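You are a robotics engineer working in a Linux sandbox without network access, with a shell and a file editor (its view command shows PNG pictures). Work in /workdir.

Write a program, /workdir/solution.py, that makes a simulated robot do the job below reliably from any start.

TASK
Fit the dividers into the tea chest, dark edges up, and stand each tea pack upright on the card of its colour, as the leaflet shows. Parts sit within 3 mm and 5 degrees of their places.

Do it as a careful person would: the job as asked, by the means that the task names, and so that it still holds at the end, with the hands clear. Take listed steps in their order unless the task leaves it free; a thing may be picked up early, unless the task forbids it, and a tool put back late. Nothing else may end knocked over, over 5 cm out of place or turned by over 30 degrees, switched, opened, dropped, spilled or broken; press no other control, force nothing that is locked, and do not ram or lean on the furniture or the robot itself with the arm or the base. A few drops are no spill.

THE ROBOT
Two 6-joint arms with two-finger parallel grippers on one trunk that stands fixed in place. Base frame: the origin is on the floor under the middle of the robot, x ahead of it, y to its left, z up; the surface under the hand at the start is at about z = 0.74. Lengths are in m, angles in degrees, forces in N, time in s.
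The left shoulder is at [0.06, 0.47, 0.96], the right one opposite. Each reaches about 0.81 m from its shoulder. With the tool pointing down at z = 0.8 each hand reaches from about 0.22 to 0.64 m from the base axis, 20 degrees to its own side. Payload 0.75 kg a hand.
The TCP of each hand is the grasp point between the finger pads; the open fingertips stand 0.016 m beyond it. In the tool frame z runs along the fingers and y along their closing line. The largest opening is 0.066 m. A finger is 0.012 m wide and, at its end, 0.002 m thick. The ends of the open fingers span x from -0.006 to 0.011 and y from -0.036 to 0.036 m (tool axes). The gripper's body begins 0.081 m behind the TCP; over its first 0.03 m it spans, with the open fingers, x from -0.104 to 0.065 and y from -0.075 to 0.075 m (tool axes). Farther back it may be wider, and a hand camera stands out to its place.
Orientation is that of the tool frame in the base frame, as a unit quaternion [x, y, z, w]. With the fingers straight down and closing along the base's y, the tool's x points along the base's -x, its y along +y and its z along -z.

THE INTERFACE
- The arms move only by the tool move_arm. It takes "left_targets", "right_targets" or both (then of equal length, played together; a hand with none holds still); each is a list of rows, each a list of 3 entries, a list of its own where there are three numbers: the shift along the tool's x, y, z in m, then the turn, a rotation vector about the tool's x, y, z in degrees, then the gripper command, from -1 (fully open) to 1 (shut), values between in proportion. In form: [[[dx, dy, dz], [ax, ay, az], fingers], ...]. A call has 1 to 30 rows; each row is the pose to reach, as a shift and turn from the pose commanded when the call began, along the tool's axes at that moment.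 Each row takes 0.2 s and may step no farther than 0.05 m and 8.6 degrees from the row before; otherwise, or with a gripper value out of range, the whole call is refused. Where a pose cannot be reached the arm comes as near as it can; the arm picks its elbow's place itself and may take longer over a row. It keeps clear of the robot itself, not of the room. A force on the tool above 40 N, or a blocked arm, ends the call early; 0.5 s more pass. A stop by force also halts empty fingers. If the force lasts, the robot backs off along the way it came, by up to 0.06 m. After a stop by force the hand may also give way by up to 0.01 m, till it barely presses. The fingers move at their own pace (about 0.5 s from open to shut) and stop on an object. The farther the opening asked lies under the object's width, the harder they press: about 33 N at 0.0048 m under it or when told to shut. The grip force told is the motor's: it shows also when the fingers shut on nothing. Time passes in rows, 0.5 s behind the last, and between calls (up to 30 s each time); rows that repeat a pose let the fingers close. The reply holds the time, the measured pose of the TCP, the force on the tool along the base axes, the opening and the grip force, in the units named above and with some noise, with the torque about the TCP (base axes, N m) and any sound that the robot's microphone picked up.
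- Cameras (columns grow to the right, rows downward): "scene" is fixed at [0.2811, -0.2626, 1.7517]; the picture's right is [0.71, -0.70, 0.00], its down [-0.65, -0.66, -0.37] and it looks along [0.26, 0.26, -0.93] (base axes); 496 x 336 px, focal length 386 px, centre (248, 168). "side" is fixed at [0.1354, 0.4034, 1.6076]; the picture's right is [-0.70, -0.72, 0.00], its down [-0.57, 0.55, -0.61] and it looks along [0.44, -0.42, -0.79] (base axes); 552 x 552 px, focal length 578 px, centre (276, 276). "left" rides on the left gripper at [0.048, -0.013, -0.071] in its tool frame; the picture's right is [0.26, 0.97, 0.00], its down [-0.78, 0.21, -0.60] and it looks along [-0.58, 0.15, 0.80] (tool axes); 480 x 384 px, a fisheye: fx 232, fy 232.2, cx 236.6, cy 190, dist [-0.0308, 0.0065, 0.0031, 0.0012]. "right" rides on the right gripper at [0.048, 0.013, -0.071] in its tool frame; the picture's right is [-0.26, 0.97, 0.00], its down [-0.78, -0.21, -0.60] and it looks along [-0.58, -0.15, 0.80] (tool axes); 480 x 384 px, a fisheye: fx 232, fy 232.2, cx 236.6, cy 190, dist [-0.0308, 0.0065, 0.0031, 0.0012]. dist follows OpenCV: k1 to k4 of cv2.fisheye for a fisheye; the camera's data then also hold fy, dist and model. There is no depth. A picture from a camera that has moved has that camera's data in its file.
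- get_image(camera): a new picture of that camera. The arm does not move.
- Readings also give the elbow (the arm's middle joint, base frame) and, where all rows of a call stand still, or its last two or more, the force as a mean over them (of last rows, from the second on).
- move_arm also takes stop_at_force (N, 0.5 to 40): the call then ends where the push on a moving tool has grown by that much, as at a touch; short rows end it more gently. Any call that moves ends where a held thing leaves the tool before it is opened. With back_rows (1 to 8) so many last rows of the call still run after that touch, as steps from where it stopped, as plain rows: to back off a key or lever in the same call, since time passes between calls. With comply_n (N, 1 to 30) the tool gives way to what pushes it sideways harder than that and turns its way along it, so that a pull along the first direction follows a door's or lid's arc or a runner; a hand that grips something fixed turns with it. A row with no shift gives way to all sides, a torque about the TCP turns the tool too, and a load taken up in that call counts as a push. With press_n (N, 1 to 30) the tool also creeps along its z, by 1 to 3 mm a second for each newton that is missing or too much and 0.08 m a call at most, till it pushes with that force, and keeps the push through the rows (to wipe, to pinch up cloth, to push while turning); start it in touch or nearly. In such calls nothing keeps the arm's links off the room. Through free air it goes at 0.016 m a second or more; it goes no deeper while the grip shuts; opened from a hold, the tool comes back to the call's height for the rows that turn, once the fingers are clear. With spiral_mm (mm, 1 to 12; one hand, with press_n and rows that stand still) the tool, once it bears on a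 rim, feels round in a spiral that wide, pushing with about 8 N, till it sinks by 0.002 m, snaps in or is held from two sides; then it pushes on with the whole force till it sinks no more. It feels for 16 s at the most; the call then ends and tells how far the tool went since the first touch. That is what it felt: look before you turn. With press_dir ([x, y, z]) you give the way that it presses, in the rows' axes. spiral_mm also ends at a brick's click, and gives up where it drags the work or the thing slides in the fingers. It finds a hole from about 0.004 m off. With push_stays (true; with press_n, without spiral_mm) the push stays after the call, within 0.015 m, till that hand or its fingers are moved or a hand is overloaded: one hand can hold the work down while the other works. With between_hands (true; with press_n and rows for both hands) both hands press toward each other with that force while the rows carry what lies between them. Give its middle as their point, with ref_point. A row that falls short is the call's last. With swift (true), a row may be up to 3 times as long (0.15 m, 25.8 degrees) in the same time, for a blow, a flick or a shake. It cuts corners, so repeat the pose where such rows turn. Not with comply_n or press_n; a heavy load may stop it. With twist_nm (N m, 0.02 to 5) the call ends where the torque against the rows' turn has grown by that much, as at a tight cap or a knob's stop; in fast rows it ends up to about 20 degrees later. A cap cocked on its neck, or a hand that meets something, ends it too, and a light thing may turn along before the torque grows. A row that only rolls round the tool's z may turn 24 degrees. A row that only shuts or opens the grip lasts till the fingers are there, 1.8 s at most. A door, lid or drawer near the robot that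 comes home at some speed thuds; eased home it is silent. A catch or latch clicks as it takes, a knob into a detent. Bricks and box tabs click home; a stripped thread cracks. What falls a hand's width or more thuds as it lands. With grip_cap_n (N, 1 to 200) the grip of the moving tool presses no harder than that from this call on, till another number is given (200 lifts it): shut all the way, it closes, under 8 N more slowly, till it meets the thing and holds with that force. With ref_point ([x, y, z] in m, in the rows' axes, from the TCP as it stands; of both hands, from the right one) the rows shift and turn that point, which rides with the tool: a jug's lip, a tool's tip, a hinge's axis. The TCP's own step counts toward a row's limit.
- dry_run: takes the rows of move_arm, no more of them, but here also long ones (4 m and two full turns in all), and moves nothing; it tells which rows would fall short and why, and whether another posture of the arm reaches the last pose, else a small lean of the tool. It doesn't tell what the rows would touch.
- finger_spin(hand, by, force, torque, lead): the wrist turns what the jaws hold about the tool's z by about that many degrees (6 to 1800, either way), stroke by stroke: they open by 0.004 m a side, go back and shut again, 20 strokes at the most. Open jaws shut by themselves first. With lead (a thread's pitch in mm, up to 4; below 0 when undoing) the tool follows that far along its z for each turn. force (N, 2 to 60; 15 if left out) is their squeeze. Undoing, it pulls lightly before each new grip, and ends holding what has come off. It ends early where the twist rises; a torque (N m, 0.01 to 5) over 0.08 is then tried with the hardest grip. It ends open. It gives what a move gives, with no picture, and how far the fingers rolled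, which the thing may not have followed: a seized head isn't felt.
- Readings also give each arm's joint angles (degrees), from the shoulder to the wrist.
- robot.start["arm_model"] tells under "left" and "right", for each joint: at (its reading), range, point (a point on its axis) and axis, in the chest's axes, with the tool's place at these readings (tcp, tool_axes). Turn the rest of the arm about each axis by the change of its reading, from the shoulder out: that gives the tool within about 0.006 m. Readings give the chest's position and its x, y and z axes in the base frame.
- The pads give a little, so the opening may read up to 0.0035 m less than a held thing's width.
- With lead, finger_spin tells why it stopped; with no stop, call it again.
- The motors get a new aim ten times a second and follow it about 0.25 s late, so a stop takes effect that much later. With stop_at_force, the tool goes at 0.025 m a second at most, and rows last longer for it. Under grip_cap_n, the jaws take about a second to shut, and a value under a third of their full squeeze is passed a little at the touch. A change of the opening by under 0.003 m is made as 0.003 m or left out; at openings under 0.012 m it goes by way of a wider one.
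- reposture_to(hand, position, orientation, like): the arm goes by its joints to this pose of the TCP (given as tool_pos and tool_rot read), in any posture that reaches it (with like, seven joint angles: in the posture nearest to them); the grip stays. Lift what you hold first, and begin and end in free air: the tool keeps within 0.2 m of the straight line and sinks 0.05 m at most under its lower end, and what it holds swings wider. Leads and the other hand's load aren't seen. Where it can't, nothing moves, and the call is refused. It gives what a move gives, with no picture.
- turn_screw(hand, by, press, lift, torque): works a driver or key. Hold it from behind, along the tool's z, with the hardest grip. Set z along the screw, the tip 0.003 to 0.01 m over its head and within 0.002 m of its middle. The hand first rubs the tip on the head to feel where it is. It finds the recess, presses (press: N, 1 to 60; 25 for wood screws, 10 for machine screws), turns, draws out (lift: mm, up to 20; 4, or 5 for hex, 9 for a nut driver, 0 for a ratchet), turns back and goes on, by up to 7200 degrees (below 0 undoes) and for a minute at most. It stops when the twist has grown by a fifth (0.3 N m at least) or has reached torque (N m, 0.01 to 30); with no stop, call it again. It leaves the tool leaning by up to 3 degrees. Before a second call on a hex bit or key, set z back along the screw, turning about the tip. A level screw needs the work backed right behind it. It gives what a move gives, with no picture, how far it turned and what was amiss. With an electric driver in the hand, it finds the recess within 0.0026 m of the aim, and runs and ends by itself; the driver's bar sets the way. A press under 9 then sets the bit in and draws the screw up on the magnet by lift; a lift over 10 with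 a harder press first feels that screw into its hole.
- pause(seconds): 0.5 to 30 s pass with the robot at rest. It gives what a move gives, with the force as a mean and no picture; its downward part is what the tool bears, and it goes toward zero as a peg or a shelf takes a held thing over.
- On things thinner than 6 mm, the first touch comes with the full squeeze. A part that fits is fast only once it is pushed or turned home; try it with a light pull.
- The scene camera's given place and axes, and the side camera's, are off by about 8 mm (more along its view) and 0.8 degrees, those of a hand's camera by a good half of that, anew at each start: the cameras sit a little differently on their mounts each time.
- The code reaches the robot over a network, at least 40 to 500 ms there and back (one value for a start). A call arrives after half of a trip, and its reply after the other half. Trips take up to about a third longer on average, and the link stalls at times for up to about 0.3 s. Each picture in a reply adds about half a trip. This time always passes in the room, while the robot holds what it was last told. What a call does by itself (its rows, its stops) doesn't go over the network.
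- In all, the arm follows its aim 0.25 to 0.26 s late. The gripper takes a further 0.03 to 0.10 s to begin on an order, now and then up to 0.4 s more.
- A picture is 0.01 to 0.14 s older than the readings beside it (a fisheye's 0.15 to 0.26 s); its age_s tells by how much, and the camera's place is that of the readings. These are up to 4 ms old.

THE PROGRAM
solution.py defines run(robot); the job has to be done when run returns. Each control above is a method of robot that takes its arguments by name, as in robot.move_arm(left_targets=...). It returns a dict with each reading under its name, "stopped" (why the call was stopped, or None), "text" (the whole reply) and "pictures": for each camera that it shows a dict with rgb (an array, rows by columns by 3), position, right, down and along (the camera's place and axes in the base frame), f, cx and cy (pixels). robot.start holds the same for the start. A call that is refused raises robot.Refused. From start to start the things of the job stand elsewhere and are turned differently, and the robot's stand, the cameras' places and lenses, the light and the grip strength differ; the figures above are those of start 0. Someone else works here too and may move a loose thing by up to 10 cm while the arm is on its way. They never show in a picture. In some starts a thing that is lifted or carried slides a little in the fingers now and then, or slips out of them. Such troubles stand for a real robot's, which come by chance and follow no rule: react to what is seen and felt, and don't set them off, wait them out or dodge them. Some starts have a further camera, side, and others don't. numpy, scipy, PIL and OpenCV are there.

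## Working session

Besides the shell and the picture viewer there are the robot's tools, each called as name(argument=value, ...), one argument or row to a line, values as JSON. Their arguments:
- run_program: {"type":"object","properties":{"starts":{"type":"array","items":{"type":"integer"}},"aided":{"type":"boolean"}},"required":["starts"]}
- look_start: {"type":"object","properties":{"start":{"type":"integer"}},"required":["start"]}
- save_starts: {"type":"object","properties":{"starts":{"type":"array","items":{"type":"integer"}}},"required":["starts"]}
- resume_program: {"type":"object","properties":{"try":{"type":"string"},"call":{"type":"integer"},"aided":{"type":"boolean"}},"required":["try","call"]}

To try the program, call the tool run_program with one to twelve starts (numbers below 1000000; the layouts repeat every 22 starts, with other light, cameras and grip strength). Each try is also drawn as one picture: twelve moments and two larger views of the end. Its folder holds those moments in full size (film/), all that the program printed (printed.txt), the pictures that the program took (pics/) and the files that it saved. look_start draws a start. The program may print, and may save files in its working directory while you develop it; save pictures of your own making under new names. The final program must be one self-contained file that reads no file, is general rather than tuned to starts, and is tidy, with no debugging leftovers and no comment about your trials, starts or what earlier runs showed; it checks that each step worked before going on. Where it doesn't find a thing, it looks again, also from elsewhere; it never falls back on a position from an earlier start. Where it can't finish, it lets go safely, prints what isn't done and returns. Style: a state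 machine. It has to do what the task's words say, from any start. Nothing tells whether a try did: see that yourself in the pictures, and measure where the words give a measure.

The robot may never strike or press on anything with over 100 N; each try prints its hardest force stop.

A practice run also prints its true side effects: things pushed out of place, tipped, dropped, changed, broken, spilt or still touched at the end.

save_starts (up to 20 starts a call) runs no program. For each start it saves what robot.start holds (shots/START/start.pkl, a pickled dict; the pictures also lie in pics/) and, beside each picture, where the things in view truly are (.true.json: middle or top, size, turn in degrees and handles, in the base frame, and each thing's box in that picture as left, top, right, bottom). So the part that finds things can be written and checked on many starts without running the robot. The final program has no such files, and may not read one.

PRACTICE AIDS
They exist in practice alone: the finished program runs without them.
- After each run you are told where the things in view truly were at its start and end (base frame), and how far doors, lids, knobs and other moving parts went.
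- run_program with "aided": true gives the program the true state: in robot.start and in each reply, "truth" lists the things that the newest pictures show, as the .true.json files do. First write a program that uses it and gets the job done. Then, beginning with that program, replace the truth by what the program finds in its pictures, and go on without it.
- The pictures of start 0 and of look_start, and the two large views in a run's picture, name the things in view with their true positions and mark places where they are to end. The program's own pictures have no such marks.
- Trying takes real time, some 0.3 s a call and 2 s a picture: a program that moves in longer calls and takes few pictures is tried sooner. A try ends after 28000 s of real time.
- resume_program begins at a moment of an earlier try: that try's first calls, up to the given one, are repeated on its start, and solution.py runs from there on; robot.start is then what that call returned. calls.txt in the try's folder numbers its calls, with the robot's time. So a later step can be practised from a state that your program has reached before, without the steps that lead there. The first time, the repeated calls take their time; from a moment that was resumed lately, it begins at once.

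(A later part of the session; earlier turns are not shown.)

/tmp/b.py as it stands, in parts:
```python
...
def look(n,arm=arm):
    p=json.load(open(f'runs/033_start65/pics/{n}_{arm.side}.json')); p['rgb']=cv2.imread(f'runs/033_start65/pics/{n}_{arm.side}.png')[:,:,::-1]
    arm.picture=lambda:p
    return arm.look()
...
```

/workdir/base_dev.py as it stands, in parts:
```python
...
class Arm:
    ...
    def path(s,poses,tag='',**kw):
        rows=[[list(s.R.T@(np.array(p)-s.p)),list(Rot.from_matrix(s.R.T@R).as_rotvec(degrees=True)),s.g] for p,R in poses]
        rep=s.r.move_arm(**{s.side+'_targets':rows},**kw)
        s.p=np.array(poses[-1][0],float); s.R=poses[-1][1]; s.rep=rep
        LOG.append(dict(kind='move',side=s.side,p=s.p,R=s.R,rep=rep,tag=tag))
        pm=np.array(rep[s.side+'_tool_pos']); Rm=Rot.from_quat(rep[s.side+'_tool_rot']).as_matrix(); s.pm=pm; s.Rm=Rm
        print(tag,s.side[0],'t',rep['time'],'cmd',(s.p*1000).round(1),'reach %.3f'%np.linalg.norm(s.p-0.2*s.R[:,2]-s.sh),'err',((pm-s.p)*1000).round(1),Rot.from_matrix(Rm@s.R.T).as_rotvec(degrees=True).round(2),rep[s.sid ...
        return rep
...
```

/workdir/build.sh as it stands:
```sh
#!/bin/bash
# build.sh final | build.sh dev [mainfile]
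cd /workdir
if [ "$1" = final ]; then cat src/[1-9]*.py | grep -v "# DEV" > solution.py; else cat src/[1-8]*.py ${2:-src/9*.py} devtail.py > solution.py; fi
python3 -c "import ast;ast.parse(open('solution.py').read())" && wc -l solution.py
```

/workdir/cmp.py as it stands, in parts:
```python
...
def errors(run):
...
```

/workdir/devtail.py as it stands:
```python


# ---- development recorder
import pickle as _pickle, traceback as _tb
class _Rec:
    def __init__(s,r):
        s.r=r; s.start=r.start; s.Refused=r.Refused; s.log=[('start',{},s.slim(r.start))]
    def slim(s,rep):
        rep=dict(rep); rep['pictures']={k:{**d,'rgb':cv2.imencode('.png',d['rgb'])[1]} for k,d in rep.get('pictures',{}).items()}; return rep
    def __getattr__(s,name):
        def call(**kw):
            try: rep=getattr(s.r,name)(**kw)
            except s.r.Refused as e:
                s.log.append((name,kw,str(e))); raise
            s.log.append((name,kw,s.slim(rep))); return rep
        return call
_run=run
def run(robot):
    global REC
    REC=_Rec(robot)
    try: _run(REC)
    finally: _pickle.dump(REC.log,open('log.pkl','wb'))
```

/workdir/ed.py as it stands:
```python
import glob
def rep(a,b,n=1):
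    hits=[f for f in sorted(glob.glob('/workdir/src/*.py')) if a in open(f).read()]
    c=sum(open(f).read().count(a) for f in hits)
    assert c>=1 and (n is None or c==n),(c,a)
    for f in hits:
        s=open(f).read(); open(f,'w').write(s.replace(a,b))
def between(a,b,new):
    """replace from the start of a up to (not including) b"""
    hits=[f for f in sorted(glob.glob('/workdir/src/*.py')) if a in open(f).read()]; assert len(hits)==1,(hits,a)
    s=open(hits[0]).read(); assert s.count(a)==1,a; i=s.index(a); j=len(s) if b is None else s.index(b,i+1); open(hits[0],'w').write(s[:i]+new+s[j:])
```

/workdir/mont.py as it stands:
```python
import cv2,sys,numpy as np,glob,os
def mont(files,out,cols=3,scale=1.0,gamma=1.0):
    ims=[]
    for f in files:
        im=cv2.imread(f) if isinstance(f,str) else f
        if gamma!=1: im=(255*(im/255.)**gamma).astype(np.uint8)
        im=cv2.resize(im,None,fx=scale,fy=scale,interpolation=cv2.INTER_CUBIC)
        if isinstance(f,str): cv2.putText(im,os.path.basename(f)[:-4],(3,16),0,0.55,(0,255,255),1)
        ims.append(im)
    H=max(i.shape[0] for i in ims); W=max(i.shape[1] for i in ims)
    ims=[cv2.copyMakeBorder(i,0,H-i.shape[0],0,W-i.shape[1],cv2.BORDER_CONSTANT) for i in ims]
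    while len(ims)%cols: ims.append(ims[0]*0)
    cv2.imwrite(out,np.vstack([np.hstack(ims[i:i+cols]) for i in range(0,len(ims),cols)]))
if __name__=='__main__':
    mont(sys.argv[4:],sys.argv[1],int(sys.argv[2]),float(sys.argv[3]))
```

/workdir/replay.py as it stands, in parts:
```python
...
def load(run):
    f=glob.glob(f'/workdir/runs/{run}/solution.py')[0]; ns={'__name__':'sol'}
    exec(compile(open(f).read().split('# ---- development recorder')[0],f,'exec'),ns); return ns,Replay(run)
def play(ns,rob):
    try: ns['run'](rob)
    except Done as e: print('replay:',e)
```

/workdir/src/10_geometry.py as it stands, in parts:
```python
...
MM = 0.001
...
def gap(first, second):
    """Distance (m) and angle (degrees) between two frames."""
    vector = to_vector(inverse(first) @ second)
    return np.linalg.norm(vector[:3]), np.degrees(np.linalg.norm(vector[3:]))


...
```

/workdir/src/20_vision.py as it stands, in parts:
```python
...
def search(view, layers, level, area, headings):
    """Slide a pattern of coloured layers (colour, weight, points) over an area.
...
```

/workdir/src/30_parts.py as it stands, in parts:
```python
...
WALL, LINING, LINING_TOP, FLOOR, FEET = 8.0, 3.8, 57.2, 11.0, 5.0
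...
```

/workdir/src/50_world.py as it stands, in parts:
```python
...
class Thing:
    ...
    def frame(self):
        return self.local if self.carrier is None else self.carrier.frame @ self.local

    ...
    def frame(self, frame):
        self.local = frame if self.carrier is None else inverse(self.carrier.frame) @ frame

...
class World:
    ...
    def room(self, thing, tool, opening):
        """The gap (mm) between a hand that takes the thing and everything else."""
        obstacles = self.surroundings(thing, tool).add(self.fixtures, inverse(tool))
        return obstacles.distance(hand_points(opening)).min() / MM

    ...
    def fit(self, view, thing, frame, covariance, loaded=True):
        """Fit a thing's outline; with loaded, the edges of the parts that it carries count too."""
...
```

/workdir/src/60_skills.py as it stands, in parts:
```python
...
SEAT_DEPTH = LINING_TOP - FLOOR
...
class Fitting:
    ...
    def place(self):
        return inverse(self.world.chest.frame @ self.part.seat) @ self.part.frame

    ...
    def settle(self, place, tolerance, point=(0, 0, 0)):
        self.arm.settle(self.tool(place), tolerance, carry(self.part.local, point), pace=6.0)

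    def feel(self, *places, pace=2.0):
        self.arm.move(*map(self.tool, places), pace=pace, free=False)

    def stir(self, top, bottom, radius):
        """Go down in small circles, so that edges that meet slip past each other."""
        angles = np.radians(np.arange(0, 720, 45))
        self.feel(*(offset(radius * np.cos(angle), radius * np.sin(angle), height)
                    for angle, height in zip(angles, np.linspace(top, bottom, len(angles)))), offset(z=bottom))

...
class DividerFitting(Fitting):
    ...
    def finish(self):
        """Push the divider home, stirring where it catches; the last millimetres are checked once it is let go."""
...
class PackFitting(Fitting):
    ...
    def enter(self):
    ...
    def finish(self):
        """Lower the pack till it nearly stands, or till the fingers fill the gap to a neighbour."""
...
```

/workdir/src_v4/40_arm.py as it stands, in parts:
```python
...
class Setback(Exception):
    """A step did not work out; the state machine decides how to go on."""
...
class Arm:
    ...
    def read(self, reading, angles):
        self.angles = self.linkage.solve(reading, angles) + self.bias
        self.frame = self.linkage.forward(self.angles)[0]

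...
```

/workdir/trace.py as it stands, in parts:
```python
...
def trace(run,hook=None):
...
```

View /workdir/v/m.png

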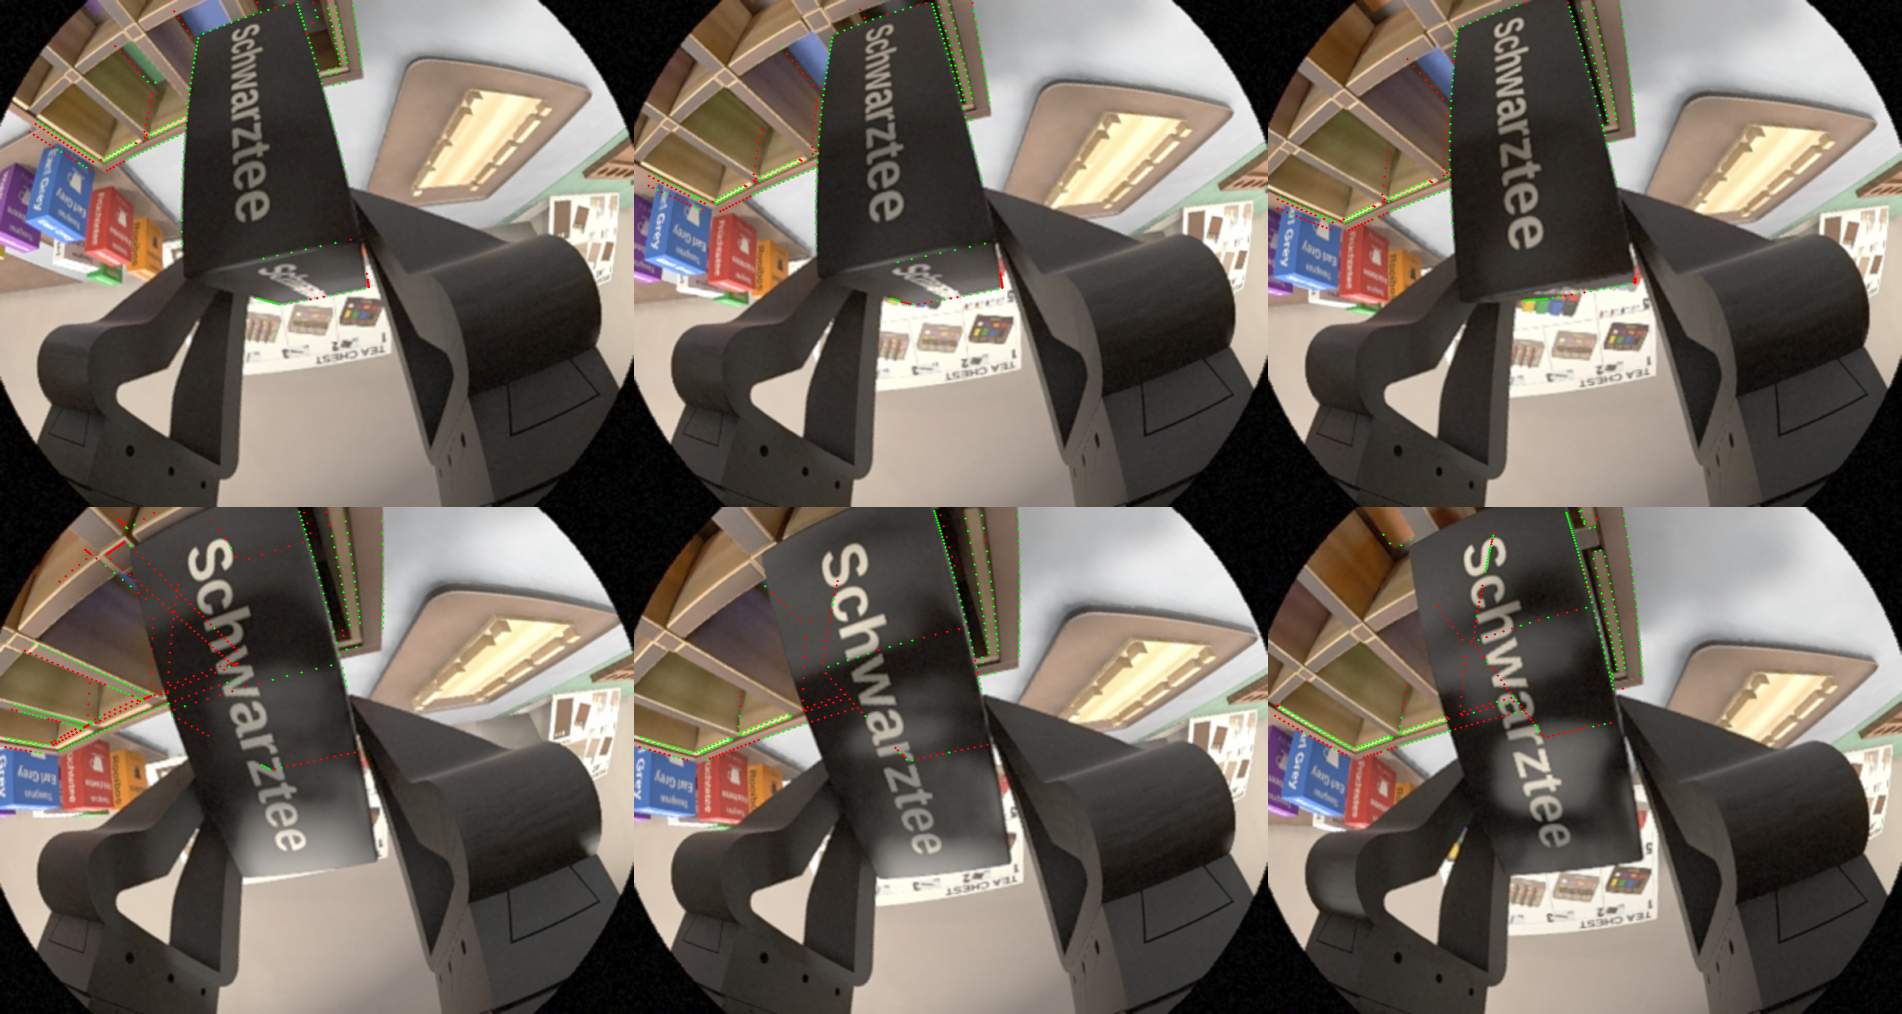

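```bash
cd /workdir && cat > fc.py <<'EOF'
"""fc.py RUN: compare follow_chest with wider fits"""
import sys,pickle,lib,replay
from lib import np,fmt
run=sys.argv[1]
ns,rob=replay.load(run); W=ns['World']; real=W.follow_chest; out=[]
doubt,offset,inverse,to_vector=(ns[k] for k in('doubt','offset','inverse','to_vector'))
ns['print']=lambda *a:None
def fc(w,view):
    c=w.chest.frame; cov=doubt((1,1,.6),(.15,.15,.4),offset(z=57.2))
    fits=[w.fit(view,w.chest,c,cov,loaded=False), w.fit(view,w.chest,c,doubt(2.5,(.3,.3,.6),offset(z=57.2)),loaded=False),
          *(w.fit(view,w.chest,c@offset(*s),cov,loaded=False) for s in((0,0,3),(0,0,-3),(3.5,0,0),(-3.5,0,0),(0,3.5,0),(0,-3.5,0)))]
    held=[p.name for p in w.packs+w.dividers if type(p.carrier).__name__=='Arm']
    out.append((rob.i,held,[(f.found,f.count,to_vector(inverse(c@offset(z=57))@f.frame@offset(z=57))[:3]*1e3) for f in fits]))
    real(w,view)
W.follow_chest=fc
replay.play(ns,rob); pickle.dump(out,open(f'/tmp/fc_{run}.pkl','wb'))
EOF
time (ls runs | grep "^027\|^034" | OMP_NUM_THREADS=1 OPENBLAS_NUM_THREADS=1 xargs -P2 -n1 python3 fc.py)
cat > fc2.py <<'EOF'
import glob,pickle,numpy as np
np.set_printoptions(suppress=True,precision=1,linewidth=200)
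S=[]
for f in sorted(glob.glob('/tmp/fc_*.pkl')):
    for i,held,F in pickle.load(open(f,'rb')):
        q=np.array([a/np.hypot(b,50) for a,b,_ in F]); k=q.argmax(); S.append(F[0][0]/max(F[0][1],1))
        if q[k]>q[0]+.03 and np.linalg.norm(F[k][2]-F[0][2])>1.2: print(f[8:-4],i,held,'n',F[0][1],'share %.2f'%S[-1],(q*100).round().astype(int),F[0][2],F[k][2])
print(len(S),np.percentile(S,[1,5,25,50,75,95])*100)
EOF
python3 fc2.py
```

```text
Still running in the background as job /tmp/bash_jobs.1000/2b3932bacfd4 (pid 10021).
```

```bash
cat /tmp/bash_jobs.1000/2b3932bacfd4/stdout | tail -60; cat /tmp/bash_jobs.1000/2b3932bacfd4/stderr | tail
```

```text
027_start43 206 ['black pack'] n 177 share 0.63 [60 79 61 79 46 58 81 52] [-3.9  0.4  0.5] [-0.1  1.4 -3.5]
027_start43 210 ['black pack'] n 182 share 0.59 [57 73 58 72 58 54 59 52] [-0.9 -0.1 -0.3] [ 3.8  0.6 -4.5]
027_start43 299 ['yellow pack'] n 68 share 0.79 [64 64 67 59 60 64 23 66] [ 0.1 -0.4  0. ] [-0.3  0.2  2.6]
027_start46 311 [] n 90 share 0.73 [64 65 69 65 64 66 65 64] [ 0.   0.  -0.1] [-0.5  0.4  1.8]
027_start50 295 ['yellow pack'] n 68 share 0.75 [60 66 58 62 62 59 60 62] [ 0.4 -0.4 -0.1] [ 0.9 -0.8 -1.1]
027_start50 397 ['white pack'] n 89 share 0.80 [70 69 74 66 59 72 66 72] [-0.2  0.   0.2] [-0.5  0.1  1.4]
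027_start51 107 ['long divider'] n 379 share 0.48 [48 93 46 48 47 47 93 48] [-0.5 -2.9  0.1] [-0.5  4.4  0. ]
027_start51 322 ['yellow pack'] n 123 share 0.72 [67 67 72 64 67 66 64 67] [-0.1 -0.1 -0.1] [-0.5 -0.1  1.5]
027_start52 221 ['green pack'] n 130 share 0.68 [64 63 62 68 64 67 61 59] [-0. -0.  0.] [-0.  -1.3 -2.1]
027_start53 281 ['yellow pack'] n 134 share 0.78 [73 73 76 69 71 72 71 72] [ 0.  -0.3  0.1] [-0.5 -0.1  1.5]
027_start53 418 [] n 62 share 0.73 [56 55 57 63 55 57 55 55] [ 0.2  0.5 -0.1] [ 1.6 -0.3 -2.5]
027_start55 380 ['green pack'] n 0 share 0.00 [ 0  0  0  0  0  0 15  0] [-0.  0. -0.] [-0.1  1.9  0.9]
027_start55 388 [] n 57 share 0.65 [49 53 49 53 49 46 45 48] [ 0.4 -0.1 -0.5] [ 1.3 -0.6 -2. ]
034_start57 267 ['yellow pack'] n 112 share 0.76 [69 68 73 67 66 70 66 69] [-0.5 -0.3 -0.2] [-1.  -0.1  1.8]
034_start65 434 [] n 51 share 0.76 [55 57 56 59 55 57 49 53] [ 0.3 -1.9 -0.4] [ 1.4 -2.1 -2.4]
034_start65 438 [] n 54 share 0.91 [67 67 58 70 70 67 63 65] [-0.2 -0.  -0.2] [ 1.  -0.3 -0.9]
034_start65 455 [] n 59 share 0.80 [61 64 63 68 63 61 59 63] [ 0.1  1.1 -0.2] [ 1.7  0.3 -2.8]
1039 [70.8 77.3 84.8 89.6 93.6 97.5]

real	12m31.756s
user	23m16.717s
sys	0m8.604s
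```

```bash
cd /workdir && cat > endcheck.py <<'EOF'
"""stdin: start: 4 divider yaws | 12 x,y pairs (mm) as the run prints them"""
import sys,numpy as np
np.set_printoptions(suppress=True,precision=1,linewidth=200)
C=np.array([(x,k*48) for x in(39,-39) for k in(1.5,.5,-.5,-1.5)]); A=[]
for line in sys.stdin:
    name,rest=line.split(':'); y,p=rest.split('|'); y=np.array(y.split(),float)+(90,0,0,0); p=np.array(p.split(),float).reshape(12,2)
    a=np.radians(y.mean()); R=np.array([[np.cos(a),np.sin(a)],[-np.sin(a),np.cos(a)]])
    e=(p[4:]-p[:4].mean(0))@R.T-C; A.append(e); print(name,np.linalg.norm(e,axis=1))
A=np.array(A); print('mean',A.mean(0).T,'sd',A.std(0).T,sep='\n')
EOF
python3 endcheck.py <<'EOF'
56: -90 0 0 0|497 -22 497 26 497 -71 497 -23 537 50 537 2 536 -46 536 -94 458 48 459 3 457 -46 458 -95
57: -85 4 4 4|528 -10 524 38 531 -57 528 -10 561 64 565 17 569 -31 572 -80 483 58 488 13 491 -36 493 -84
58: -100 -10 -10 -10|543 -72 551 -24 534 -120 543 -72 593 -10 585 -56 577 -105 567 -150 516 4 507 -43 499 -90 491 -138
59: -90 1 1 0|502 -15 502 33 502 -63 503 -15 541 56 541 10 542 -38 541 -87 463 56 464 10 463 -40 465 -86
60: -106 -16 -16 -16|496 -64 509 -18 483 -110 497 -65 554 -5 541 -52 528 -98 512 -144 479 13 464 -30 452 -76 438 -122
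61: -87 3 3 3|525 5 522 52 527 -43 525 4 560 79 562 32 565 -16 567 -66 481 75 484 27 486 -22 489 -69
62: -105 -14 -15 -15|503 -64 515 -18 491 -111 503 -64 558 -5 546 -50 535 -99 522 -144 483 15 470 -32 458 -78 446 -123
63: -93 -3 -3 -3|523 -24 526 24 521 -73 524 -25 565 45 562 -1 562 -51 557 -98 488 50 487 1 483 -46 479 -94
64: -93 -3 -3 -4|510 -26 513 22 507 -74 510 -26 553 44 551 -4 546 -52 545 -101 475 50 474 1 469 -47 466 -95
66: -88 2 2 2|516 -15 515 33 518 -63 517 -15 552 58 554 10 556 -37 556 -86 474 55 477 8 477 -40 479 -89
67: -82 8 8 8|501 5 494 52 507 -43 501 4 529 81 537 33 543 -14 550 -62 452 70 460 23 466 -25 472 -71
EOF
python3 cmp.py $(ls runs | grep "^027\|^034"); grep -h CHECK runs/027*/trace.txt | awk '{print $3,$4,$5}' | awk '$2=="pack"{n[$1]++; if($3>2)b[$1]++; if($3>1.6)c[$1]++} END{for(k in n)print k,n[k],b[k]+0,c[k]+0}'
```

```text
56 [1.1 1.1 0.5 0.5 1.5 1.8 1.1 0.5]
57 [1.  0.2 0.6 1.3 1.3 1.9 0.7 1.3]
58 [2.2 0.9 2.6 1.7 1.9 2.1 1.6 2. ]
59 [1.4 0.7 0.9 0.9 0.8 1.6 0.8 1.7]
60 [0.9 0.6 0.9 1.9 2.7 1.4 0.6 1.2]
61 [0.6 1.6 1.4 0.8 1.2 0.8 1.2 0.7]
62 [1.1 1.3 1.7 0.4 0.7 1.7 1.3 1.3]
63 [1.3 2.3 0.9 1.7 0.6 1.3 0.5 1.8]
64 [0.3 0.7 1.6 0.9 1.9 1.8 1.  1.2]
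66 [1.  0.7 0.7 2.  1.2 0.5 1.4 1.2]
67 [0.4 1.2 0.3 0.9 0.4 1.2 0.6 1.2]
mean
[[-0.2 -0.1  0.2 -0.7 -0.3  0.3 -0.6 -0.7]
 [-0.3  0.3 -0.1 -0.4 -0.5  0.3 -0.   0.2]]
sd
[[0.6 0.8 0.7 0.9 0.6 1.1 0.6 0.8]
 [0.9 0.8 1.  0.5 1.2 1.  0.7 0.9]]
orange 4 0 0
purple 6 1 4
red 5 0 0
white 5 0 0
yellow 5 0 0
black 5 0 0
green 5 0 0
blue 6 1 1Traceback (most recent call last):
  File "/workdir/cmp.py", line 21, in <module>
    V={m[0]:np.array(m[1].split(),float)[:2] for m in re.findall(r'CHECK (\w+) pack \S+ \[(.*?)\]',open(f'runs/{run}/trace.txt').read())}
                                                                                                   ~~~~^^^^^^^^^^^^^^^^^^^^^^^^^
FileNotFoundError: [Errno 2] No such file or directory: 'runs/027_start34/trace.txt'
```

```bash
cd /workdir && cat > /tmp/c.py <<'EOF'
import sys,glob,os; sys.path.insert(0,'/workdir')
from cmp import errors,np
A=[]
for d in sorted(glob.glob('runs/02[0157]*')+glob.glob('runs/034*')):
    try: E=errors(os.path.basename(d))
    except Exception as e: continue
    A+=[np.linalg.norm(e) for e in E.values()]
print(len(A),np.percentile(A,[50,75,90,95,99,100]).round(2)*10)
EOF
python3 /tmp/c.py
cat > /tmp/e3.py <<'EOF'
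import sys; sys.path.insert(0,'/workdir')
from ed import rep,between
rep('''        covariance = doubt((1, 1, 0.6), (0.15, 0.15, 0.4), offset(z=LINING_TOP))
        fit = self.fit(view, self.chest, self.chest.frame, covariance, loaded=False)
''','''        close, wide = (self.fit(view, self.chest, self.chest.frame, doubt(*play, offset(z=LINING_TOP)), loaded=False)
                       for play in (((1, 1, 0.6), (0.15, 0.15, 0.4)), (2.5, (0.3, 0.3, 0.6))))
        fit = wide if wide.quality > close.quality + 0.08 else close
''')
between('''    def enter(self):
        for _ in range(4):
''','''    def finish(self):
        """Lower the pack''','''    def enter(self):
        """Go below the rim. A pack that catches on an edge tips in the fingers, toward the side where there is room."""
        aim = np.zeros(2)
        for _ in range(4):
            self.settle(offset(*aim, SEAT_DEPTH + 9), 1.5)
            self.look()
            self.settle(offset(*aim, SEAT_DEPTH + 7), 1.2)
            self.feel(offset(*aim, SEAT_DEPTH - 12), pace=4.0)
            if self.place()[2, 3] > (SEAT_DEPTH - 5) * MM:
                self.stir(SEAT_DEPTH - 3, SEAT_DEPTH - 12, 2.5)
            self.look()
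            height, tilt = gap(self.place(), np.eye(4))
            if height / MM + tilt < SEAT_DEPTH - 5:
                return
            aim = np.clip(aim + 25 * self.place()[:2, 2], -3, 3)
        raise Setback(f"the {self.part.name} does not enter its compartment")

''')
EOF
python3 /tmp/e3.py
python3 - <<'EOF'
import glob,re,numpy as np
V=[]
for f in glob.glob('/workdir/runs/0[23]*/trace.txt'):
    L=open(f).read().split('\n')
    for a,b in zip(L,L[1:]):
        m=re.search(r'SEEN  \[(.*?)\] \[(.*?)\]',a)
        if m and '> finish' in b:
            p,r=(np.array(x.split(),float) for x in m.groups()); V.append((np.linalg.norm(p),np.linalg.norm(r)))
            if sum(V[-1])>40: print(f,a)
V=np.array(V); print(len(V),np.percentile(V,[1,50,95,99,100],axis=0).round(1).T,np.percentile(V.sum(1),[50,95,99]))
EOF
```

```text
383 [ 9.5 14.  17.8 19.7 24.  28.8]
/workdir/runs/034_start57/trace.txt  198    SEEN  [-0.7  2.7 39.1] [1.03 0.84 0.23]
326 [[30.9 34.4 36.9 38.6 39.2]
 [ 0.1  0.3  0.9  1.   1.7]] [34.75683177 37.42606806 39.06439818]
```

```bash
cd /workdir && ./build.sh dev
```

```text
1835 solution.py
```

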